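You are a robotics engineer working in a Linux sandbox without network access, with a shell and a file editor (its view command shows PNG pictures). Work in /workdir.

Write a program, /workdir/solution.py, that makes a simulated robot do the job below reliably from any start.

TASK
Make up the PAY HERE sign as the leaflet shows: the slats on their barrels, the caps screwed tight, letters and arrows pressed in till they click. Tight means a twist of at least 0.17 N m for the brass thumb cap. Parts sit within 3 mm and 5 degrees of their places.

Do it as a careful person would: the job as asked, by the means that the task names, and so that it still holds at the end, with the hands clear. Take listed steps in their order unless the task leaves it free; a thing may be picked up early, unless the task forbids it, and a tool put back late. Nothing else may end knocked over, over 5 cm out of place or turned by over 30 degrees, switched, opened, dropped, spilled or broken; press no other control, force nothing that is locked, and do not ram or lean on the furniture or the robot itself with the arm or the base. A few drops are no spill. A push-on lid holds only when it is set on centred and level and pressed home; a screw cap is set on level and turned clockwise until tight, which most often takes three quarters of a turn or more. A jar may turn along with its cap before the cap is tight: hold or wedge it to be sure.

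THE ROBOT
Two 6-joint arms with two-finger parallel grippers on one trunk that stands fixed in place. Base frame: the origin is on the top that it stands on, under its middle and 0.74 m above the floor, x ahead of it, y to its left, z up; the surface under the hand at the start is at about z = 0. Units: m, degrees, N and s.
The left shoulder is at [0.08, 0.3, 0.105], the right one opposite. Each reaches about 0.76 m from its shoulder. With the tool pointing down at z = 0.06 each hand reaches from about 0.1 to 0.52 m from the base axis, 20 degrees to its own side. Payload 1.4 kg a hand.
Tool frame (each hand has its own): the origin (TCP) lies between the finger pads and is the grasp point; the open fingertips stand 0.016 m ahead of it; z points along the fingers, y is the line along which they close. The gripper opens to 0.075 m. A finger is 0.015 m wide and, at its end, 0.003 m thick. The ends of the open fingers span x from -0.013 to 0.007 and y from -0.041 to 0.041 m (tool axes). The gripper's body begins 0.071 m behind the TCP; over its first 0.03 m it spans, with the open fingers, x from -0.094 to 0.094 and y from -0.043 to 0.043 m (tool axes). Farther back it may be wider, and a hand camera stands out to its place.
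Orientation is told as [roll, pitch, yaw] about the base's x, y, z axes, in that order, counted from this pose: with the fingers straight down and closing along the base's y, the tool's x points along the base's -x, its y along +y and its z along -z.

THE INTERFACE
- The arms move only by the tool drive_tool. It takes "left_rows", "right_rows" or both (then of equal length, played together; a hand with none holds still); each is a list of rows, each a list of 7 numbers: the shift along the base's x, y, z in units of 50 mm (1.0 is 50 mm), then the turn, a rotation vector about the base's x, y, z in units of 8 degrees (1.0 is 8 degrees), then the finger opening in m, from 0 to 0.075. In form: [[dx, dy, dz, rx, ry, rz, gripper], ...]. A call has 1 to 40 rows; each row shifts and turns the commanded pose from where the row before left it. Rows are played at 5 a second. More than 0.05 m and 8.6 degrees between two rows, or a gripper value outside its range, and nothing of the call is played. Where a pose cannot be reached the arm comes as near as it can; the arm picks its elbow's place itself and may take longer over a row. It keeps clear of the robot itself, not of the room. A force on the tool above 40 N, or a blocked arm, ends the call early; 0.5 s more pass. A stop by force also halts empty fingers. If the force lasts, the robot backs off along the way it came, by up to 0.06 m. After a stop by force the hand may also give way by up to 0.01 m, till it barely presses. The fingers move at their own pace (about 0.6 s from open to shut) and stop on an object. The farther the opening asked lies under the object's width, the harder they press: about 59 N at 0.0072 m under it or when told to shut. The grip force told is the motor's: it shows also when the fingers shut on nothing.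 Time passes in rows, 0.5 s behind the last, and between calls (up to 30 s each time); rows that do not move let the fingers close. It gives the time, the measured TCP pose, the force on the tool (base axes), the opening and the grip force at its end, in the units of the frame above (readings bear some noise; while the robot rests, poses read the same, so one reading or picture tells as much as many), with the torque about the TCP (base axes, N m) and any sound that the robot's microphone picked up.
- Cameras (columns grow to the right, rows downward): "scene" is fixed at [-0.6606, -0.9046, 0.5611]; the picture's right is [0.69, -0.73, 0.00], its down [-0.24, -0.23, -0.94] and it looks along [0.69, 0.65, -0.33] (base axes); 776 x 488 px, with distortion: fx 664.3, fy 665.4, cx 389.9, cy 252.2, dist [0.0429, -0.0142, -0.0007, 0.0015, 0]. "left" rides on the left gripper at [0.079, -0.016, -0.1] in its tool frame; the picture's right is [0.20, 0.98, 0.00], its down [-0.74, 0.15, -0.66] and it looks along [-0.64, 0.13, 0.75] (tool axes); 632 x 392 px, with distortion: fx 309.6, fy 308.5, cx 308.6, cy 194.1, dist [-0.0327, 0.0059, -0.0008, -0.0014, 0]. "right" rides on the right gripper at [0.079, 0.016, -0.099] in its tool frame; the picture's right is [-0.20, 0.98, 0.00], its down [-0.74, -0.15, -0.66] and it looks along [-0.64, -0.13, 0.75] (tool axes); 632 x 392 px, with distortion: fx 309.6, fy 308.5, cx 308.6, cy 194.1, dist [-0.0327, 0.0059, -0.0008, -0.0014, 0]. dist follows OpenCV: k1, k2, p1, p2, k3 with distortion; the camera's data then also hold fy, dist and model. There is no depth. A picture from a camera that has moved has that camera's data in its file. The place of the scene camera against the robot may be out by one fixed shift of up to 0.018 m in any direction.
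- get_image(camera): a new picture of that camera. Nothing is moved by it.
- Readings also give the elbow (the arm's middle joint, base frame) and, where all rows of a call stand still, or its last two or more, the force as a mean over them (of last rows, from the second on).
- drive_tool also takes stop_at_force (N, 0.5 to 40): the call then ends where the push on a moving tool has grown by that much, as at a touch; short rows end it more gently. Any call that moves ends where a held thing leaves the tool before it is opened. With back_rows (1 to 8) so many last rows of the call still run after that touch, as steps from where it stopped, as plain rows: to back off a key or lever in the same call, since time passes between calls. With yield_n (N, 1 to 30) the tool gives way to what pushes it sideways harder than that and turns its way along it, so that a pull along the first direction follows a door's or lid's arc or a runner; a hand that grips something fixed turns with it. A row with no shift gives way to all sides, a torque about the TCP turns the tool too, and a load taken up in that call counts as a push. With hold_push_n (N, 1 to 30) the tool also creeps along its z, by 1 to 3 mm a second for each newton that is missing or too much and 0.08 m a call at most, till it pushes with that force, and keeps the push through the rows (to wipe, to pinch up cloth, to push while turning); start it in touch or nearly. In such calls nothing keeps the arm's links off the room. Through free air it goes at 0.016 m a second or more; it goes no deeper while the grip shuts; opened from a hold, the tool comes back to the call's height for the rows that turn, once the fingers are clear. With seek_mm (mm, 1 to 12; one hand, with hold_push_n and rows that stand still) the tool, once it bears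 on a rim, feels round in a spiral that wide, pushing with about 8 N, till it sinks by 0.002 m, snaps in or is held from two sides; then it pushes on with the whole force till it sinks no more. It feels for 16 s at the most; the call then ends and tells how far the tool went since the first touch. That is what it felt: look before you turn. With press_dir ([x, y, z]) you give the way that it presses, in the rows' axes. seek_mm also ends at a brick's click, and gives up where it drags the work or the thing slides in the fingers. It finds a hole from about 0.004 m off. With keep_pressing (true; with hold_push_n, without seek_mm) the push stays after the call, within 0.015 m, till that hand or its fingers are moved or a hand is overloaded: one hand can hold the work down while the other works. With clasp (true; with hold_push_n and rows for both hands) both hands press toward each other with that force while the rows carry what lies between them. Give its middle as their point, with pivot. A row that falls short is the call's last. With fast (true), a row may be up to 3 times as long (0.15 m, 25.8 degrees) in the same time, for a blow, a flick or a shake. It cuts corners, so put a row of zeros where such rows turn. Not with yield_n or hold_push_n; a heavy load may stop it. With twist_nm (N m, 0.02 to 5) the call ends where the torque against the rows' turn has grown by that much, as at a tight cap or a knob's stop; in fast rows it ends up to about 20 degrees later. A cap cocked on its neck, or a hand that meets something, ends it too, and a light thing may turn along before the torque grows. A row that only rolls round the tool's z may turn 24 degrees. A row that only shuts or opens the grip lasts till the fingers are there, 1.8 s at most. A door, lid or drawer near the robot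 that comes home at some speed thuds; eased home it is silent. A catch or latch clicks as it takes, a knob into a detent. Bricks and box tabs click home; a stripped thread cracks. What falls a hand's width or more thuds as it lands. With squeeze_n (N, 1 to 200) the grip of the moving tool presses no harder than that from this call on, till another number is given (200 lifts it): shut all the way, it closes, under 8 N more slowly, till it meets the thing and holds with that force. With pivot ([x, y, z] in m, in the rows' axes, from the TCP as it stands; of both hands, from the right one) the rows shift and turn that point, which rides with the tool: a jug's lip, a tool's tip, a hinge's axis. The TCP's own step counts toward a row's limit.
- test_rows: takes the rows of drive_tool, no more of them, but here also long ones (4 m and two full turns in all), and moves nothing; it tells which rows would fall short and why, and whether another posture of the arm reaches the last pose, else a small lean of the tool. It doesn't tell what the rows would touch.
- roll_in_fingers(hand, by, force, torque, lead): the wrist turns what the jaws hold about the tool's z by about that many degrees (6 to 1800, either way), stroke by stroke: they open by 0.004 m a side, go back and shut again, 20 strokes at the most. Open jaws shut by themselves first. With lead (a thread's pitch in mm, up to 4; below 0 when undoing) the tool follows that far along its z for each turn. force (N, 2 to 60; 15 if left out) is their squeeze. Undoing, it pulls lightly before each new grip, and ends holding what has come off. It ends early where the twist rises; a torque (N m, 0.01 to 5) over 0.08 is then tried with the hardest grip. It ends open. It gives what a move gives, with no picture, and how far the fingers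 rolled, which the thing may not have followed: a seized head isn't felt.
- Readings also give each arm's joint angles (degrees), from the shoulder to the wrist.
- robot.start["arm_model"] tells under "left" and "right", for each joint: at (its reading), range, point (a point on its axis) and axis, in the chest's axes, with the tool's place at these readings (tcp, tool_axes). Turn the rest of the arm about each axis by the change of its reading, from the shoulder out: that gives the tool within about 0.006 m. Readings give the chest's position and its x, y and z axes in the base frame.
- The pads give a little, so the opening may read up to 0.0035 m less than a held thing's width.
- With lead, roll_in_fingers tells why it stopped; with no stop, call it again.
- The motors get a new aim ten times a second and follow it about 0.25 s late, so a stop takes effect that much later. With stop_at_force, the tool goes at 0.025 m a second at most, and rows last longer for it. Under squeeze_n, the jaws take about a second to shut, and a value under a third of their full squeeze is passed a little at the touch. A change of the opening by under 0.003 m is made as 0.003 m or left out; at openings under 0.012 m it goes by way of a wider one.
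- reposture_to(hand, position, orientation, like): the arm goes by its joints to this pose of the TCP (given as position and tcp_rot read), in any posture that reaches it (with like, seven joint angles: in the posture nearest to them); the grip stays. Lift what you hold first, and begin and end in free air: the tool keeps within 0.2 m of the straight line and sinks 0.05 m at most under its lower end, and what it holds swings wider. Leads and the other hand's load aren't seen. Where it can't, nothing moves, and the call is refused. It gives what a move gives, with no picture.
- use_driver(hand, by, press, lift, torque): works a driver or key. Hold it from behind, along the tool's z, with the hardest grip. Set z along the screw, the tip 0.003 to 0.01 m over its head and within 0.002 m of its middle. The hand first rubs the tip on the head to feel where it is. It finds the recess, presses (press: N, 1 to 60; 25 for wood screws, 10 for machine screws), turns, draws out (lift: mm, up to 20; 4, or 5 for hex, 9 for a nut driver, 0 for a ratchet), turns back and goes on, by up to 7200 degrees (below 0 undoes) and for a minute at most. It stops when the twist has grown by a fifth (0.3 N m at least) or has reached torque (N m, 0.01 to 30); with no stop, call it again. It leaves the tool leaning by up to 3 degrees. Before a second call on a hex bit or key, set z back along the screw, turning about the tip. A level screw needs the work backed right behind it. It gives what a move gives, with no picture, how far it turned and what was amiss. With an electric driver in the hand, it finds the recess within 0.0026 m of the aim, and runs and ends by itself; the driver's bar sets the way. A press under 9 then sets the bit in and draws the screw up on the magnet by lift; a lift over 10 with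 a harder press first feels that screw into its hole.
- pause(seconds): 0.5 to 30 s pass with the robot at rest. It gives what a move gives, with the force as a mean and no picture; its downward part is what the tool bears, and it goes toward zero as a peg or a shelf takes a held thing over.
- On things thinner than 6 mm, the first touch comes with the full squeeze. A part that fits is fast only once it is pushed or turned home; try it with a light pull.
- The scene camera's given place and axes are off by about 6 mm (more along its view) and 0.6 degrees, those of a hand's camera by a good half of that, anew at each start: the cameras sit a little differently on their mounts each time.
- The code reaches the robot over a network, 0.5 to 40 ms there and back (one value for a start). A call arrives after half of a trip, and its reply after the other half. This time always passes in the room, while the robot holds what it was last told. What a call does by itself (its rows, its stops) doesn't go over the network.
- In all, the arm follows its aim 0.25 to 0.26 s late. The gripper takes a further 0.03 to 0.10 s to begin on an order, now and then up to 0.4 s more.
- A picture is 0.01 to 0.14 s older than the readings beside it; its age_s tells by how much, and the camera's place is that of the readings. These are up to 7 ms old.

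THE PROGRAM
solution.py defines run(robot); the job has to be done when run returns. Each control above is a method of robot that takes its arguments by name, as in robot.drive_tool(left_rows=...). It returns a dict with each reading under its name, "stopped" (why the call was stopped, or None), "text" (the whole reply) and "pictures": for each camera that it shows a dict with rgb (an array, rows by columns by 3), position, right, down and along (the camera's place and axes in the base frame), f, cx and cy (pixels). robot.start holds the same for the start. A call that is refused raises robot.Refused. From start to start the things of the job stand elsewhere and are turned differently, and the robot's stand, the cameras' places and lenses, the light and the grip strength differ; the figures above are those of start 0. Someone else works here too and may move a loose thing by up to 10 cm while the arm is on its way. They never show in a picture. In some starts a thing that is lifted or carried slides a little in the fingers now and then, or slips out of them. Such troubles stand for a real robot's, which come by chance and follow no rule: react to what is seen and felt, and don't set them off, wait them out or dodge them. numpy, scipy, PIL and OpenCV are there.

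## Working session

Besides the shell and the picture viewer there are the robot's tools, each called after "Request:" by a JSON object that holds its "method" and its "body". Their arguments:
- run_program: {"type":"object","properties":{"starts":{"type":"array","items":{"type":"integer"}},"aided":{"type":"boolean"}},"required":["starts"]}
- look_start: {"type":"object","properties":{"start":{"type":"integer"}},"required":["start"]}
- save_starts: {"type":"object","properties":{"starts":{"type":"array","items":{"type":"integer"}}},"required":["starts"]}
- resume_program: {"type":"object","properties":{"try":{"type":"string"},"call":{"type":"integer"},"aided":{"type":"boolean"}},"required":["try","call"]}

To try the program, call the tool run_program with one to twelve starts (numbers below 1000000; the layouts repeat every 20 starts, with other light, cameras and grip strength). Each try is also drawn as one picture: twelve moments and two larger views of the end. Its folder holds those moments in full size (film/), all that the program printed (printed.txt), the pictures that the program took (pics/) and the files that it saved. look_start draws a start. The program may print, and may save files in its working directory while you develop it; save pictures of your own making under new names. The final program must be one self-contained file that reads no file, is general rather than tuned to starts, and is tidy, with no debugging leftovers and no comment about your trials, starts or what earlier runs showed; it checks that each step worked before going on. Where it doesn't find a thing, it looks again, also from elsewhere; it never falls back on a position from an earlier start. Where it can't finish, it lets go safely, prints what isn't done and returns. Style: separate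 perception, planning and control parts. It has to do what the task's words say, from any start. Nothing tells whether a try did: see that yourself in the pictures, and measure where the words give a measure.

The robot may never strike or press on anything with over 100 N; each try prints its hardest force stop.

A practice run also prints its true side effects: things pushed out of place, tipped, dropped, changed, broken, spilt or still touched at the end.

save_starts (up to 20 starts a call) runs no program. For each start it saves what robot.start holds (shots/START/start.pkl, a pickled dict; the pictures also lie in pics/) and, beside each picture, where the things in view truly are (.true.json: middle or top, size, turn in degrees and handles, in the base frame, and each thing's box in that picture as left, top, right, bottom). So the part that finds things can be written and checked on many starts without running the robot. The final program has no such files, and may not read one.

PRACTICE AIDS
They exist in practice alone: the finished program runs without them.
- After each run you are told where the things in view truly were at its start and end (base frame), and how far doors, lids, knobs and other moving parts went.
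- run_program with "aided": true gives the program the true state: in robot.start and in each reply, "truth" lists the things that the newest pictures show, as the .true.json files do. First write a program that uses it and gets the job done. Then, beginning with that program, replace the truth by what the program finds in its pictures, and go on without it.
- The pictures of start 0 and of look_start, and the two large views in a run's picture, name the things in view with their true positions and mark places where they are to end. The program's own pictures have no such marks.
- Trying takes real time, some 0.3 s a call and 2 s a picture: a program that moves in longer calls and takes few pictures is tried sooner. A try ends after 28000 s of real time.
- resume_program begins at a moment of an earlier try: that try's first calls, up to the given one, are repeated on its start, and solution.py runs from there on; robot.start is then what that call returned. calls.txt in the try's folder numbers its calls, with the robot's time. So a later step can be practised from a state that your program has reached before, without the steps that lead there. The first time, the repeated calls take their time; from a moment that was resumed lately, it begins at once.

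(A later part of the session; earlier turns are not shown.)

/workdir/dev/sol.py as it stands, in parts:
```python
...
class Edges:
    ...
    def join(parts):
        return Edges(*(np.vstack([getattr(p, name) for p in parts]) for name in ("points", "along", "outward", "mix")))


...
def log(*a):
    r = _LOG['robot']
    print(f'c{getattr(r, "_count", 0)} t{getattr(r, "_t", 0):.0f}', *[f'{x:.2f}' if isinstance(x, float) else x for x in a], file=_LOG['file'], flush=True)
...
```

Request:
{"method": "run_program", "body": {"starts": [0,1,2,3,4,5,6,7,8,9], "aided": true}}

```text
start 0: the program ran to its end; ended at 1216 s after 620 calls; force stops 0; side effects: none; picture: runs/012_start0/film.png
truly, at the start (base frame, m): brass barrel middle [0.587, -0.324, 0.01], turned 155.0 degrees; brass barrel middle [0.485, -0.378, 0.01], turned -89.0 degrees; brass barrel middle [0.129, -0.099, 0.01], turned -27.0 degrees; brass barrel middle [0.446, -0.152, 0.01], turned -164.0 degrees; oak slat middle [0.377, 0.172, 0.006], turned -4.0 degrees; walnut slat middle [0.312, -0.312, 0.006], turned 4.0 degrees; brass thumb cap middle [0.633, -0.293, 0.007], turned 58.0 degrees; brass thumb cap middle [0.283, -0.411, 0.007], turned 156.0 degrees; brass thumb cap middle [0.238, -0.433, 0.007], turned 83.0 degrees; brass thumb cap middle [0.535, -0.41, 0.007], turned 57.0 degrees; red arrow middle [0.429, 0.457, 0.01], turned 159.0 degrees; y-shaped letter middle [0.512, 0.379, 0.009], turned -151.0 degrees; red arrow middle [0.088, 0.039, 0.01], turned -44.0 degrees; h-shaped letter middle [0.47, 0.053, 0.01], turned -80.0 degrees; e-shaped letter middle [0.338, 0.495, 0.01], turned -153.0 degrees; r-shaped letter middle [0.178, 0.351, 0.01], turned 178.0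 degrees
truly, at the end (base frame, m): brass barrel middle [0.277, 0.087, 0.028], turned -22.0 degrees; brass barrel middle [0.354, -0.186, 0.028], turned -168.0 degrees; oak slat middle [0.354, -0.05, 0.044], turned -90.0 degrees; walnut slat middle [0.278, -0.05, 0.044], turned -90.0 degrees; brass thumb cap middle [0.278, -0.186, 0.06], turned -151.0 degrees; brass thumb cap middle [0.241, -0.301, 0.007], turned 134.0 degrees; brass thumb cap middle [0.535, -0.41, 0.007], turned 57.0 degrees; red arrow middle [0.429, 0.457, 0.01], turned 159.0 degrees; a-shaped letter middle [0.084, 0.139, 0.009], turned -92.0 degrees; y-shaped letter middle [0.512, 0.379, 0.009], turned -151.0 degrees; red arrow middle [0.088, 0.039, 0.01], turned -44.0 degrees; e-shaped letter middle [0.338, 0.495, 0.01], turned -153.0 degrees; r-shaped letter middle [0.178, 0.351, 0.01], turned 178.0 degrees; e-shaped letter middle [0.496, 0.252, 0.01], turned 163.0 degrees; letter holder middle [0.345, 0.326, 0.006], turned -90.0 degrees; sign back board middle [0.316, -0.05, 0.029], turned -90.0 degrees
Not fitted: cap, cap, cap, cap, arrow, P, A, Y, arrow, H, E, R, E

start 1: the program ran to its end; ended at 991 s after 514 calls; force stops 1, the hardest at 40 N; side effects: none; picture: runs/012_start1/film.png
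truly, at the start (base frame, m): brass barrel middle [0.113, -0.059, 0.01], turned 168.0 degrees; brass barrel middle [0.277, -0.19, 0.01], turned -115.0 degrees; brass barrel middle [0.193, -0.24, 0.01], turned 97.0 degrees; brass barrel middle [0.394, -0.251, 0.01], turned -77.0 degrees; oak slat middle [0.366, 0.385, 0.006], turned 2.0 degrees; walnut slat middle [0.362, -0.076, 0.006], turned 1.0 degrees; brass thumb cap middle [0.46, -0.142, 0.007], turned 5.0 degrees; brass thumb cap middle [0.136, -0.119, 0.007], turned -164.0 degrees; brass thumb cap middle [0.444, 0.111, 0.007], turned -130.0 degrees; brass thumb cap middle [0.085, 0.064, 0.007], turned 13.0 degrees; red arrow middle [0.313, 0.678, 0.01], turned -111.0 degrees; p-shaped letter middle [0.534, 0.661, 0.01], turned 67.0 degrees; a-shaped letter middle [0.504, 0.557, 0.009], turned 38.0 degrees; y-shaped letter middle [0.42, 0.466, 0.014], turned -90.0 degrees; red arrow middle [0.167, 0.448, 0.01], turned -124.0 degrees; h-shaped letter middle [0.146, 0.652, 0.01], turned -157.0 degrees
truly, at the end (base frame, m): brass barrel middle [0.348, 0.176, 0.028], turned 24.0 degrees; brass barrel middle [0.421, 0.154, 0.028], turned -130.0 degrees; oak slat middle [0.382, 0.023, 0.044], turned -106.0 degrees; walnut slat middle [0.31, 0.045, 0.044], turned -106.0 degrees; brass thumb cap middle [0.46, -0.142, 0.007], turned 5.0 degrees; brass thumb cap middle [0.136, -0.116, 0.007], turned 9.0 degrees; brass thumb cap middle [0.482, 0.13, 0.012], turned -95.0 degrees; brass thumb cap middle [0.085, 0.064, 0.007], turned 13.0 degrees; red arrow middle [0.313, 0.678, 0.01], turned -111.0 degrees; p-shaped letter middle [0.534, 0.661, 0.01], turned 67.0 degrees; a-shaped letter middle [0.504, 0.557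, 0.009], turned 38.0 degrees; y-shaped letter middle [0.42, 0.466, 0.014], turned -90.0 degrees; red arrow middle [0.167, 0.448, 0.01], turned -124.0 degrees; h-shaped letter middle [0.146, 0.652, 0.01], turned -157.0 degrees; e-shaped letter middle [0.079, 0.499, 0.01], turned 82.0 degrees; r-shaped letter middle [0.345, 0.585, 0.014], turned -90.0 degrees
Not fitted: cap, cap, cap, cap, arrow, P, A, Y, arrow, H, E, R, E

start 2: the program ran to its end; ended at 1025 s after 552 calls; force stops 2, the hardest at 44 N; side effects: none; picture: runs/012_start2/film.png
truly, at the start (base frame, m): brass barrel middle [0.438, 0.135, 0.01], turned 119.0 degrees; brass barrel middle [0.432, 0.04, 0.01], turned -41.0 degrees; brass barrel middle [0.128, -0.012, 0.01], turned 148.0 degrees; brass barrel middle [0.203, -0.229, 0.01], turned 12.0 degrees; oak slat middle [0.369, 0.386, 0.006], turned 0.0 degrees; walnut slat middle [0.376, -0.108, 0.006], turned -3.0 degrees; brass thumb cap middle [0.463, -0.223, 0.007], turned 18.0 degrees; brass thumb cap middle [0.346, -0.19, 0.007], turned -46.0 degrees; brass thumb cap middle [0.445, -0.31, 0.007], turned 112.0 degrees; brass thumb cap middle [0.195, -0.038, 0.007], turned -26.0 degrees; p-shaped letter middle [0.507, 0.623, 0.01], turned -63.0 degrees; a-shaped letter middle [0.145, 0.641, 0.009], turned -175.0 degrees; red arrow middle [0.44, 0.697, 0.01], turned 170.0 degrees; h-shaped letter middle [0.175, 0.093, 0.01], turned 148.0 degrees; e-shaped letter middle [0.42, 0.526, 0.014], turned -90.0 degrees; r-shaped letter middle [0.076, 0.501, 0.01], turned -62.0 degrees
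truly, at the end (base frame, m): oak slat middle [0.287, 0.09, 0.05], turned -99.0 degrees; walnut slat middle [0.213, 0.102, 0.06], turned -99.0 degrees; brass thumb cap middle [0.463, -0.223, 0.007], turned 18.0 degrees; brass thumb cap middle [0.268, -0.045, 0.068], turned -74.0 degrees; brass thumb cap middle [0.445, -0.31, 0.007], turned 112.0 degrees; brass thumb cap middle [0.193, -0.033, 0.073], turned -37.0 degrees; red arrow middle [0.121, 0.377, 0.01], turned -157.0 degrees; p-shaped letter middle [0.507, 0.623, 0.01], turned -63.0 degrees; a-shaped letter middle [0.145, 0.641, 0.009], turned -175.0 degrees; y-shaped letter middle [0.388, 0.713, 0.009], turned 51.0 degrees; red arrow middle [0.443, 0.703, 0.01], turned 167.0 degrees; h-shaped letter middle [0.175, 0.096, 0.01], turned 147.0 degrees; e-shaped letter middle [0.404, 0.596, 0.014], turned -111.0 degrees; r-shaped letter middle [0.076, 0.501, 0.01], turned -62.0 degrees; e-shaped letter middle [0.533, 0.517, 0.01], turned 34.0 degrees; letter holder middle [0.334, 0.624, 0.006], turned -111.0 degrees
Not fitted: cap, cap, cap, arrow, P, A, Y, arrow, H, E, R, E

start 3: the program ran to its end; ended at 1596 s after 802 calls; force stops 9, the hardest at 49 N; side effects: sg y4 on the floor; sg r8 on the floor; picture: runs/012_start3/film.png
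truly, at the start (base frame, m): brass barrel middle [0.424, -0.597, 0.01], turned -21.0 degrees; brass barrel middle [0.436, -0.215, 0.01], turned 102.0 degrees; brass barrel middle [0.454, -0.27, 0.01], turned 92.0 degrees; oak slat middle [0.323, 0.115, 0.006], turned 0.0 degrees; walnut slat middle [0.33, -0.326, 0.006], turned 0.0 degrees; brass thumb cap middle [0.181, -0.411, 0.007], turned -40.0 degrees; brass thumb cap middle [0.428, -0.427, 0.007], turned 112.0 degrees; brass thumb cap middle [0.032, -0.464, 0.007], turned -164.0 degrees; brass thumb cap middle [0.141, -0.273, 0.007], turned 173.0 degrees; red arrow middle [0.127, 0.066, 0.01], turned -5.0 degrees; p-shaped letter middle [0.363, 0.346, 0.014], turned -88.0 degrees; a-shaped letter middle [0.46, 0.234, 0.009], turned -160.0 degrees; y-shaped letter middle [0.334, 0.418, 0.009], turned -160.0 degrees; red arrow middle [0.464, 0.32, 0.01], turned -140.0 degrees; h-shaped letter middle [0.131, 0.215, 0.01], turned 58.0 degrees; e-shaped letter middle [0.475, 0.404, 0.01], turned 139.0 degrees
truly, at the end (base frame, m): brass barrel middle [0.243, -0.32, 0.028], turned -48.0 degrees; brass barrel middle [0.319, -0.327, 0.028], turned 65.0 degrees; oak slat middle [0.333, -0.192, 0.044], turned -96.0 degrees; walnut slat middle [0.258, -0.184, 0.044], turned -97.0 degrees; brass thumb cap middle [0.243, -0.319, 0.057], turned 89.0 degrees; brass thumb cap middle [0.318, -0.328, 0.061], turned -16.0 degrees; brass thumb cap middle [0.258, -0.293, 0.057], turned -57.0 degrees; brass thumb cap middle [0.141, -0.273, 0.007], turned 173.0 degrees; red arrow middle [0.089, 0.078, 0.009], turned 25.0 degrees; p-shaped letter middle [0.377, 0.463, 0.014], turned -96.0 degrees; a-shaped letter middle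 [0.46, 0.234, 0.009], turned -160.0 degrees; y-shaped letter middle [-0.035, 0.571, -0.73], turned 78.0 degrees; red arrow middle [0.464, 0.32, 0.01], turned -140.0 degrees; h-shaped letter middle [0.121, 0.344, 0.01], turned 86.0 degrees; e-shaped letter middle [0.475, 0.404, 0.01], turned 139.0 degrees; e-shaped letter middle [0.296, 0.411, 0.014], turned -96.0 degrees
Not fitted: cap, cap, cap, arrow, P, A, Y, arrow, H, E, R, E

start 4: the program ran to its end; ended at 2008 s after 994 calls; force stops 4, the hardest at 43 N; side effects: none; picture: runs/012_start4/film.png
truly, at the start (base frame, m): brass barrel middle [0.44, -0.314, 0.01], turned -87.0 degrees; brass barrel middle [0.452, -0.012, 0.01], turned -14.0 degrees; brass barrel middle [0.39, -0.209, 0.01], turned 1.0 degrees; brass barrel middle [0.302, -0.142, 0.01], turned 109.0 degrees; oak slat middle [0.328, 0.423, 0.006], turned 0.0 degrees; walnut slat middle [0.241, -0.049, 0.006], turned 174.0 degrees; brass thumb cap middle [0.047, -0.117, 0.007], turned -124.0 degrees; brass thumb cap middle [0.317, -0.301, 0.007], turned -65.0 degrees; brass thumb cap middle [0.424, 0.107, 0.007], turned 80.0 degrees; brass thumb cap middle [0.493, -0.081, 0.007], turned 120.0 degrees; red arrow middle [0.481, 0.615, 0.01], turned -179.0 degrees; p-shaped letter middle [0.392, 0.341, 0.01], turned 15.0 degrees; a-shaped letter middle [0.124, 0.589, 0.009], turned 171.0 degrees; y-shaped letter middle [0.207, 0.72, 0.009], turned -45.0 degrees; red arrow middle [0.554, 0.448, 0.01], turned -172.0 degrees; h-shaped letter middle [0.399, 0.23, 0.01], turned -102.0 degrees
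truly, at the end (base frame, m): brass barrel middle [0.251, -0.024, 0.03], turned -15.0 degrees; brass barrel middle [0.191, 0.022, 0.03], turned 86.0 degrees; oak slat middle [0.333, 0.083, 0.054], turned -128.0 degrees; walnut slat middle [0.273, 0.129, 0.055], turned -128.0 degrees; brass thumb cap middle [0.19, 0.021, 0.059], turned -170.0 degrees; brass thumb cap middle [0.415, 0.19, 0.077], turned -95.0 degrees; brass thumb cap middle [0.25, -0.025, 0.059], turned -173.0 degrees; red arrow middle [0.481, 0.615, 0.01], turned -179.0 degrees; p-shaped letter middle [0.392, 0.341, 0.01], turned 15.0 degrees; a-shaped letter middle [0.124, 0.589, 0.009], turned 171.0 degrees; y-shaped letter middle [0.207, 0.72, 0.009], turned -45.0 degrees; red arrow middle [0.554, 0.448, 0.01], turned -172.0 degrees; e-shaped letter middle [0.355, 0.698, 0.01], turned -89.0 degrees; r-shaped letter middle [0.032, 0.431, 0.01], turned -15.0 degrees; e-shaped letter middle [0.295, 0.576, 0.014], turned -90.0 degrees; letter holder middle [0.295, 0.576, 0.006], turned -90.0 degrees
Not fitted: cap, cap, arrow, P, A, Y, arrow, H, E, R, E

start 5: the program ran to its end; ended at 714 s after 386 calls; force stops 0; side effects: none; picture: runs/012_start5/film.png
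truly, at the start (base frame, m): brass barrel middle [0.478, 0.215, 0.01], turned -85.0 degrees; brass barrel middle [0.463, 0.112, 0.01], turned 127.0 degrees; brass barrel middle [0.397, -0.173, 0.01], turned 76.0 degrees; brass barrel middle [0.441, 0.057, 0.01], turned 116.0 degrees; oak slat middle [0.38, 0.376, 0.006], turned 0.0 degrees; walnut slat middle [0.339, -0.078, 0.006], turned 1.0 degrees; brass thumb cap middle [0.159, 0.112, 0.007], turned 63.0 degrees; brass thumb cap middle [0.116, -0.176, 0.007], turned 90.0 degrees; brass thumb cap middle [0.52, -0.181, 0.007], turned -41.0 degrees; brass thumb cap middle [0.494, 0.039, 0.007], turned 92.0 degrees; red arrow middle [0.414, 0.659, 0.01], turned -155.0 degrees; p-shaped letter middle [0.162, 0.564, 0.01], turned -142.0 degrees; a-shaped letter middle [0.27, 0.526, 0.014], turned -90.0 degrees; y-shaped letter middle [0.505, 0.449, 0.009], turned -150.0 degrees; red arrow middle [0.27, 0.586, 0.014], turned -90.0 degrees; h-shaped letter middle [0.458, 0.273, 0.01], turned 4.0 degrees
truly, at the end (base frame, m): brass barrel middle [0.353, 0.014, 0.028], turned -24.0 degrees; brass barrel middle [0.277, 0.014, 0.028], turned 158.0 degrees; oak slat middle [0.352, 0.15, 0.044], turned -90.0 degrees; walnut slat middle [0.277, 0.149, 0.048], turned -90.0 degrees; brass thumb cap middle [0.159, 0.112, 0.007], turned 63.0 degrees; brass thumb cap middle [0.116, -0.176, 0.007], turned 90.0 degrees; brass thumb cap middle [0.52, -0.181, 0.007], turned -41.0 degrees; brass thumb cap middle [0.494, 0.039, 0.007], turned 92.0 degrees; red arrow middle [0.414, 0.659, 0.01], turned -155.0 degrees; p-shaped letter middle [0.162, 0.564, 0.01], turned -142.0 degrees; a-shaped letter middle [0.27, 0.526,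 0.014], turned -90.0 degrees; y-shaped letter middle [0.505, 0.449, 0.009], turned -150.0 degrees; red arrow middle [0.27, 0.586, 0.014], turned -90.0 degrees; h-shaped letter middle [0.458, 0.273, 0.01], turned 4.0 degrees; e-shaped letter middle [0.5, 0.611, 0.01], turned -31.0 degrees; r-shaped letter middle [0.109, 0.475, 0.01], turned -5.0 degrees
Not fitted: walnut, cap, cap, cap, cap, arrow, P, A, Y, arrow, H, E, R, E

start 6: the program ran to its end; ended at 994 s after 529 calls; force stops 0; side effects: none; picture: runs/012_start6/film.png
truly, at the start (base frame, m): brass barrel middle [0.245, -0.358, 0.01], turned 83.0 degrees; brass barrel middle [0.297, -0.353, 0.01], turned 47.0 degrees; brass barrel middle [0.344, -0.499, 0.01], turned -40.0 degrees; brass barrel middle [0.353, -0.422, 0.01], turned -120.0 degrees; oak slat middle [0.38, 0.176, 0.006], turned 0.0 degrees; walnut slat middle [0.275, -0.274, 0.006], turned 178.0 degrees; brass thumb cap middle [0.626, -0.301, 0.007], turned -9.0 degrees; brass thumb cap middle [0.442, -0.367, 0.007], turned -174.0 degrees; brass thumb cap middle [0.294, -0.536, 0.007], turned -106.0 degrees; brass thumb cap middle [0.466, -0.101, 0.007], turned 51.0 degrees; red arrow middle [0.145, 0.257, 0.01], turned -52.0 degrees; p-shaped letter middle [0.534, 0.434, 0.01], turned 5.0 degrees; a-shaped letter middle [0.131, 0.082, 0.009], turned -25.0 degrees; y-shaped letter middle [0.335, 0.45, 0.009], turned 81.0 degrees; red arrow middle [0.186, 0.346, 0.01], turned 112.0 degrees; h-shaped letter middle [0.494, 0.283, 0.01], turned -2.0 degrees
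truly, at the end (base frame, m): brass barrel middle [0.196, -0.179, 0.028], turned -85.0 degrees; brass barrel middle [0.339, 0.065, 0.028], turned 23.0 degrees; brass barrel middle [0.266, 0.085, 0.028], turned -64.0 degrees; oak slat middle [0.304, -0.067, 0.044], turned -105.0 degrees; walnut slat middle [0.231, -0.047, 0.044], turned -105.0 degrees; brass thumb cap middle [0.626, -0.301, 0.007], turned -9.0 degrees; brass thumb cap middle [0.442, -0.367, 0.007], turned -174.0 degrees; brass thumb cap middle [0.294, -0.536, 0.007], turned -106.0 degrees; red arrow middle [0.145, 0.257, 0.01], turned -52.0 degrees; p-shaped letter middle [0.534, 0.434, 0.01], turned 5.0 degrees; a-shaped letter middle [0.131, 0.082, 0.009], turned -25.0 degrees; y-shaped letter middle [0.335, 0.45, 0.009], turned 81.0 degrees; red arrow middle [0.186, 0.346, 0.01], turned 112.0 degrees; h-shaped letter middle [0.494, 0.283, 0.01], turned -2.0 degrees; e-shaped letter middle [0.42, 0.326, 0.014], turned -90.0 degrees; e-shaped letter middle [0.493, 0.115, 0.01], turned 95.0 degrees
Not fitted: cap, cap, cap, cap, arrow, P, A, Y, arrow, H, E, R, E

start 7: the program ran to its end; ended at 1660 s after 875 calls; force stops 2, the hardest at 44 N; side effects: sg r8 on the floor; picture: runs/012_start7/film.png
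truly, at the start (base frame, m): brass barrel middle [0.37, -0.22, 0.01], turned -154.0 degrees; brass barrel middle [0.121, -0.17, 0.01], turned -167.0 degrees; brass barrel middle [0.458, 0.032, 0.01], turned 120.0 degrees; brass barrel middle [0.18, -0.015, 0.01], turned 20.0 degrees; oak slat middle [0.364, 0.384, 0.006], turned -179.0 degrees; walnut slat middle [0.399, -0.065, 0.006], turned -1.0 degrees; brass thumb cap middle [0.344, -0.134, 0.007], turned 145.0 degrees; brass thumb cap middle [0.193, -0.149, 0.007], turned 82.0 degrees; brass thumb cap middle [0.47, -0.198, 0.007], turned 58.0 degrees; brass thumb cap middle [0.354, -0.359, 0.007], turned -83.0 degrees; red arrow middle [0.468, 0.212, 0.01], turned -78.0 degrees; p-shaped letter middle [0.541, 0.578, 0.01], turned 170.0 degrees; y-shaped letter middle [0.42, 0.466, 0.014], turned -90.0 degrees; red arrow middle [0.115, 0.489, 0.01], turned 159.0 degrees; h-shaped letter middle [0.27, 0.466, 0.014], turned -90.0 degrees; e-shaped letter middle [0.488, 0.299, 0.01], turned 108.0 degrees
truly, at the end (base frame, m): brass barrel middle [0.319, 0.233, 0.028], turned 173.0 degrees; brass barrel middle [0.243, 0.238, 0.028], turned -156.0 degrees; brass barrel middle [0.223, -0.034, 0.028], turned -13.0 degrees; oak slat middle [0.309, 0.097, 0.044], turned -94.0 degrees; walnut slat middle [0.233, 0.103, 0.044], turned -94.0 degrees; brass thumb cap middle [0.223, -0.033, 0.057], turned 126.0 degrees; brass thumb cap middle [0.354, -0.359, 0.007], turned -83.0 degrees; red arrow middle [0.468, 0.212, 0.01], turned -78.0 degrees; p-shaped letter middle [0.541, 0.578, 0.01], turned 170.0 degrees; a-shaped letter middle [0.144, 0.138, 0.009], turned -93.0 degrees; y-shaped letter middle [0.387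, 0.573, 0.014], turned -105.0 degrees; red arrow middle [0.104, 0.492, 0.009], turned 160.0 degrees; h-shaped letter middle [0.242, 0.611, 0.014], turned -105.0 degrees; e-shaped letter middle [0.082, 0.548, 0.01], turned -90.0 degrees; letter holder middle [0.329, 0.651, 0.006], turned -105.0 degrees; sign back board middle [0.271, 0.099, 0.029], turned -94.0 degrees
Not fitted: cap, cap, cap, arrow, P, A, Y, arrow, H, E, R, E

start 8: the program ran to its end; ended at 1293 s after 683 calls; force stops 2, the hardest at 41 N; side effects: none; picture: runs/012_start8/film.png
truly, at the start (base frame, m): brass barrel middle [0.28, -0.354, 0.01], turned -130.0 degrees; brass barrel middle [0.228, -0.339, 0.01], turned 135.0 degrees; brass barrel middle [0.153, -0.095, 0.01], turned 143.0 degrees; oak slat middle [0.38, 0.176, 0.006], turned 0.0 degrees; walnut slat middle [0.355, -0.271, 0.006], turned 3.0 degrees; brass thumb cap middle [0.155, -0.153, 0.007], turned -119.0 degrees; brass thumb cap middle [0.31, -0.564, 0.007], turned 104.0 degrees; brass thumb cap middle [0.361, -0.415, 0.007], turned -18.0 degrees; brass thumb cap middle [0.494, -0.069, 0.007], turned 83.0 degrees; red arrow middle [0.124, 0.029, 0.01], turned -153.0 degrees; p-shaped letter middle [0.448, 0.483, 0.01], turned -95.0 degrees; a-shaped letter middle [0.534, 0.284, 0.009], turned 95.0 degrees; y-shaped letter middle [0.425, 0.287, 0.014], turned -92.0 degrees; red arrow middle [0.136, 0.362, 0.01], turned -178.0 degrees; h-shaped letter middle [0.491, 0.034, 0.01], turned 34.0 degrees; e-shaped letter middle [0.536, 0.433, 0.01], turned 135.0 degrees
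truly, at the end (base frame, m): brass barrel middle [0.353, 0.085, 0.028], turned 118.0 degrees; brass barrel middle [0.277, 0.085, 0.028], turned 123.0 degrees; oak slat middle [0.353, -0.051, 0.044], turned -90.0 degrees; walnut slat middle [0.277, -0.051, 0.044], turned -90.0 degrees; brass thumb cap middle [0.494, -0.069, 0.007], turned 83.0 degrees; red arrow middle [0.124, 0.029, 0.01], turned -153.0 degrees; p-shaped letter middle [0.448, 0.483, 0.01], turned -95.0 degrees; red arrow middle [0.136, 0.362, 0.01], turned -178.0 degrees; h-shaped letter middle [0.491, 0.034, 0.01], turned 34.0 degrees; e-shaped letter middle [0.536, 0.433, 0.01], turned 135.0 degrees; r-shaped letter middle [0.089, 0.156, 0.01], turned 164.0 degrees; letter holder middle [0.352, 0.35, 0.006], turned -92.0 degrees
Not fitted: cap, cap, cap, arrow, P, A, Y, arrow, H, E, R, E

start 9: the program ran to its end; ended at 2131 s after 1196 calls; force stops 1, the hardest at 40 N; side effects: none; picture: runs/012_start9/film.png
truly, at the start (base frame, m): brass barrel middle [0.252, -0.267, 0.01], turned 171.0 degrees; brass barrel middle [0.354, -0.293, 0.01], turned 119.0 degrees; brass barrel middle [0.217, -0.131, 0.01], turned -78.0 degrees; oak slat middle [0.33, 0.426, 0.006], turned 0.0 degrees; walnut slat middle [0.32, -0.021, 0.006], turned 1.0 degrees; brass thumb cap middle [0.142, -0.219, 0.007], turned 110.0 degrees; brass thumb cap middle [0.472, -0.15, 0.007], turned -159.0 degrees; brass thumb cap middle [0.386, -0.084, 0.007], turned -78.0 degrees; brass thumb cap middle [0.428, 0.178, 0.007], turned 50.0 degrees; red arrow middle [0.295, 0.516, 0.014], turned -90.0 degrees; p-shaped letter middle [0.484, 0.511, 0.01], turned -107.0 degrees; a-shaped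 letter middle [0.049, 0.685, 0.009], turned 16.0 degrees; y-shaped letter middle [0.421, 0.286, 0.009], turned 4.0 degrees; red arrow middle [0.13, 0.451, 0.01], turned 150.0 degrees; h-shaped letter middle [0.056, 0.429, 0.01], turned 21.0 degrees; e-shaped letter middle [0.44, 0.668, 0.01], turned -1.0 degrees
truly, at the end (base frame, m): oak slat middle [0.3, 0.199, 0.044], turned -90.0 degrees; walnut slat middle [0.223, 0.199, 0.044], turned -90.0 degrees; brass thumb cap middle [0.224, 0.336, 0.057], turned 145.0 degrees; brass thumb cap middle [0.224, 0.064, 0.057], turned -106.0 degrees; red arrow middle [0.3, 0.295, 0.052], turned -90.0 degrees; p-shaped letter middle [0.3, 0.248, 0.052], turned -90.0 degrees; a-shaped letter middle [0.3, 0.199, 0.052], turned -90.0 degrees; y-shaped letter middle [0.3, 0.151, 0.052], turned -91.0 degrees; red arrow middle [0.3, 0.103, 0.052], turned -90.0 degrees; h-shaped letter middle [0.224, 0.271, 0.052], turned -90.0 degrees; e-shaped letter middle [0.223, 0.127, 0.052], turned -90.0 degrees; r-shaped letter middle [0.223, 0.175, 0.052], turned -90.0 degrees; e-shaped letter middle [0.224, 0.223, 0.052], turned -90.0 degrees; letter holder middle [0.292, 0.577, 0.006], turned -91.0 degrees; sign back board middle [0.262, 0.2, 0.029], turned -90.0 degrees
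The sign is made up.
```

```bash
cd /workdir && cat > dev/sm.py <<'E'
"""sm.py NNN [starts]: one line of trips and setbacks per start"""
import sys,glob,re,itertools
for d in sorted(glob.glob(f'/workdir/runs/{sys.argv[1]}_start*'),key=lambda d:int(d.split('start')[-1])):
    if len(sys.argv)>2 and d.split('start')[-1] not in sys.argv[2:]: continue
    out=[]
    for l in open(d+'/log.txt'):
        w=l.split()
        if len(w)<3: continue
        if w[2]=='PLAN': out.append((w[3]+('>' if 'STAGED' in l else ''),w[0]))
        elif w[2]=='SETBACK': out.append(('!'+'_'.join(x for x in w[3:] if x not in('the','in','it','as','does','is','should','of'))[:26],w[0]))
        elif w[2]=='SEARCH': out.append(('s',w[0]))
        elif 'STOP' in l and 'torque' not in l and 'left the tool' not in l and 'on nothing' not in l: out.append(('#stop',w[0]))
        elif 'out of reach' in l: out.append(('#reach',w[0]))
        elif 'SLID' in l: out.append(('~',w[0]))
    txt=[]
    for k,g in itertools.groupby(out,key=lambda x:x[0]):
        g=list(g); txt.append(k+(f'*{len(g)}' if len(g)>1 else '')+(f'@{g[0][1][1:]}' if k[0] in '!#~' else ''))
    print(d.split('/')[-1],' '.join(txt)[:int(__import__('os').environ.get('W',600))])
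E
python3 dev/sm.py 012
```

```text
012_start0 barrel*4 oak walnut> walnut cap !cap_not_where_was*2@282 s cap !cap_not_where_was*2@322 s*14 cap !plate_not_where_was@395 s*56 cap !plate_not_where_was@561 s*23
012_start1 barrel*2 barrel> barrel barrel> !barrel_not_where_was@147 barrel> barrel oak ~@210 walnut ~@243 #stop@244 walnut cap !cap_not_sit_fingers@282 #stop@291 !cap_not_where_was@293 s*31 cap !plate_not_where_was@377 s*57
012_start2 barrel*2 !barrel_not_where_was@82 s barrel*2 barrel> barrel oak walnut cap*2 !cap_not_where_was*2@360 s*2 cap !plate_not_where_was@388 #stop*2@393 !cap_not_where_was@397 s*69
012_start3 barrel*3 !plate_not_where_was@115 s barrel*2 oak walnut> walnut cap*2 !cap_not_where_was*2@362 s cap !cap_not_where_was*2@387 s*2 cap !cap_not_where_was*2@415 s cap !cap_not_where_was*2@443 s cap ~@468 !plate_not_where_was@470 #stop*3@474 !cap_not_where_was@479 s*66 cap !plate_not_where_was@642 #stop*3@646 !cap_not_where_was@652 s*29 cap !plate_not_where_was@730 #stop*3@734 !cap_not_where_was@740 s*27
012_start4 barrel*3 !barrel_not_where_was@110 #reach@112 s #reach@113 !way_was_blocked@113 #reach@115 s #reach@116 !way_was_blocked@116 #reach@118 s*2 barrel barrel> barrel oak walnut #stop@247 cap*2 cap> cap !cap_not_where_was*2@476 s cap !cap_not_where_was@491 s cap !cap_not_where_was@499 s*2 cap !cap_not_where_was@507 s*21 cap !cap_not_where_was*2@587 s*3 cap !cap_not_where_was*2@616 s*29 cap !cap_not_where_was@696 s*2 cap !plate_not_where_was@713 #stop*3@717 !cap_not_where_was@722 s*29 cap !cap_not_where_was@793 s*12 cap !plate_not_where_was@833 #stop@838 !cap_not_where_was@842 s*26 #reach@899 !way_w
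012_start5 barrel*2 #stop@98 barrel !part_slipped_out_fingers@112 s barrel barrel> barrel !barrel_not_where_was@165 barrel oak ~@206 walnut*2 !walnut_not_where_was@240 s*66
012_start6 barrel*3 #stop@123 barrel walnut !part_slipped_out_fingers@166 s walnut oak ~@215 cap !cap_not_where_was*2@268 cap !cap_not_where_was*2@298 s*2 cap !cap_not_where_was*2@330 s cap !plate_not_where_was@360 s*71
012_start7 barrel !plate_not_where_was@68 s*2 barrel #stop@109 barrel*2 barrel> barrel oak walnut !fingers_did_not_get_round_@249 walnut> walnut #stop@300 walnut cap !cap_not_where_was*2@359 s cap !cap_not_where_was*2@400 s*2 cap !cap_not_where_was*2@429 s cap !cap_not_where_was*2@456 s cap ~@482 cap !cap_not_where_was*2@530 s*11 cap !cap_not_where_was*2@581 s*28 cap !cap_not_where_was@657 s*2 cap !cap_not_where_was*2@679 s*2 cap !plate_not_where_was@705 ~@708 #stop*2@710 !cap_not_where_was@714 s*71
012_start8 barrel*2 #stop@97 barrel #stop@127 barrel #stop@172 oak ~@190 walnut> walnut*2 cap*2 !cap_not_where_was*2@365 s cap !cap_not_where_was*2@394 s*33 cap #stop*2@507 !plate_not_where_was@550 s*56
012_start9 barrel #stop@74 barrel !plate_not_where_was@92 s*2 barrel barrel> barrel barrel> barrel #stop@231 oak !oak_not_where_was@236 walnut #stop@263 oak !fingers_did_not_get_round_@277 oak !fingers_did_not_get_round_@288 oak !fingers_did_not_get_round_@299 oak> !fingers_did_not_get_round_@311 oak> !fingers_did_not_get_round_@324 #stop@325 oak !fingers_did_not_get_round_@335 oak> !fingers_did_not_get_round_@348 oak> oak cap !cap_not_where_was*2@447 s cap !cap_not_where_was*2@483 s*34 cap*2 !cap_not_where_was*2@663 s*24 cap cap> cap*2 !cap_not_where_was@877 s cap !cap_not_where_was@883 s cap !cap_not_w
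```

```bash
cd /workdir && cat > dev/lg.sh <<'E'
#!/bin/bash
# lg.sh run from to [grep -v pattern]
awk -v a=$2 -v b=$3 '{c=substr($1,2)+0} c>=a&&c<=b' /workdir/runs/$1/log.txt | grep -v -E "${4:-XXXX}" | sed -E 's/ +/ /g; s/\[ /[/g; s/ t[0-9]+ / /' | cut -c1-${W:-150}
E
chmod +x dev/lg.sh; dev/lg.sh 012_start0 255 326 "in_fingers|track (oak|walnut)"
```

```text
c255 feel walnut [-0. -0. 0.1 -0.1 -0.1 -0. ] w 55.50
c255 sunk? [-1.3 0.1 -3.8 0.2 0.6 0.2] [-2.4 -5.2] F [-0.7 0.5 -1.6]
c257 feel walnut [0.1 0.1 -0.2 -0.1 0.1 0.1] w 55.50
c257 sunk? [-0.4 0.7 -5. 0.2 0.2 0.2] [-4.5 -5.5] F [-2. -0.4 -1. ]
c258 lowered [-0.5 1.1 -0.5 0.4 0.3 0.1] F [1.3 1.3 0.2]
c261 track plate (0.8, 0.17, 28) sur 8
c261 STEP 2
c261 PLAN cap [291. -410.4 14.4] slot 9 right cost 0.10 final tilt 0.00 w 25.00 
c263 measured cap (0.85, 1.0, 12) [0.5 2.8 -0.1 -0.7 -1.3 -13.6]
c265 measured cap (0.85, 1.0, 6) [0.4 -0.4 -0.5 -0.3 -0.2 7.1]
c267 at grasp [0.2 -0.4 0. 0. -0. -0. ] F [0.7 -0.3 0.9]
c268 gripped 23.80 of 25.00 [0.6 -0.2 0.1 0. -0. 0.3] F [0.2 0.8 -0.1]
c270 feel cap [0.2 -0.4 0.3 0.1 0.3 0. ] w 23.80
c272 track plate (1.0, 0.26, 47) sur 3
c272 feel cap [0.2 0.1 -0.2 0.3 -0.5 0. ] w 23.80
c272 hover [-0.2 -1. 12.2 0.5 -0.8 0.1]
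c276 track plate (0.95, 0.25, 42) sur 3
c276 feel cap [0. 0.1 0. -0.5 -0.5 -0. ] w 23.80
c276 hover [-0.5 0.1 -0.9 0.4 0.5 -0. ]
c277 sunk? [0.3 -0.1 -3.4 0. 0.1 -0.1] [-3.4] F [0.7 0. 2.7]
c277 stroke -168.00 73.00
c278 turned 167.76 height 4.42 [0.1 -0.4 3.8 -0.2 -0. ] M [3. -9. -1.] F [1.2 -1.4 1.9]
c279 track plate (0.74, 0.21, 31) sur 19
c279 feel cap [-0. -0.2 0.1 -0. 0.4 -0. ] w 23.80
c279 seen 4.64
c282 track plate (0.63, 0.2, 22) sur 57
c282 measured cap (0.5, 0.89, 2) [-0.1 0.7 -0.9 0.7 0.8 -0.1]
c282 SETBACK the cap is not where it was
c283 set down at [290. -240. 14.5 -0. -0. -150. ]
c283 route right spare -0.48
c285 track plate (0.67, 0.26, 34) sur 14
c288 down [-0.5 -0.2 -1.5 -0.1 0.2 0.1] F [1.9 -0.7 1. ]
c291 track plate (0.65, 0.26, 34) sur 12
c291 measured cap (0.0, 1.0, 0) [4.6 2.6 -0. -0. 0. -0. ]
c291 SETBACK the cap is not where it was
c293 SEARCH {'cap'} right [60. -14. 114. 80. -35. -110.] doubt 677.92
c295 track plate (1.0, 0.55, 110) sur 15
c295 PLAN cap [284.4 -182.9 64.3] slot 9 right cost 0.16 final tilt 0.00 w 25.00 
c297 track plate (0.58, 0.24, 28) sur 26
c297 measured cap (0.9, 0.87, 2) [0.8 -1.5 0.7 -0.3 0.9 -1. ]
c299 track plate (0.47, 0.23, 21) sur 11
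c299 measured cap (0.8, 0.89, 6) [-0.3 0.1 0.6 1.1 -1.5 1.6]
c303 at grasp [0.1 -0.2 -0.3 -0.3 -0.1 0.1] F [-0.9 0. 0.3]
c304 gripped 23.50 of 25.00 [0.3 0.8 0.1 -0.5 0.1 0.1] F [-0.4 0.1 1.5]
c304 stroke -33.00 208.00
c305 turned 32.55 height 2.95 [0.1 -1.3 0.9 -0.1 0.1] M [-3. 7. 4.] F [0.4 -0.6 1.6]
c306 track plate (0.76, 0.21, 32) sur 10
c306 feel cap [-0.8 -0.7 -1.3 0.2 0.1 0. ] w 23.50
c306 seen 2.50
c309 track plate (0.74, 0.2, 26) sur 71
c309 measured cap (0.64, 0.89, 12) [-0. -0.3 0.5 -0.5 -1.8 2.5]
c313 turned 239.74 height 2.03 [0.4 -0.1 1.7 0.1 0.3] M [-7. 3. 2.] F [1.2 -0.8 1.4]
c316 track plate (0.62, 0.15, 16) sur 17
c316 measured cap (0.66, 0.89, 0) [0.5 -0.3 0.2 -0.1 -0.3 -0.1]
c319 turned 240.86 height 1.53 [0. -1.1 1.1 0.2 0.2] M [-2. -16. 4.] F [0.4 -0.6 1.7]
c322 track plate (0.75, 0.16, 21) sur 19
c322 measured cap (0.55, 0.89, 3) [0.4 -0.4 0.4 0.4 0.3 2.2]
c322 SETBACK the cap is not where it was
c323 set down at [290. -240. 14.5 0. 0. -30. ]
c325 track plate (0.67, 0.2, 26) sur 11
```

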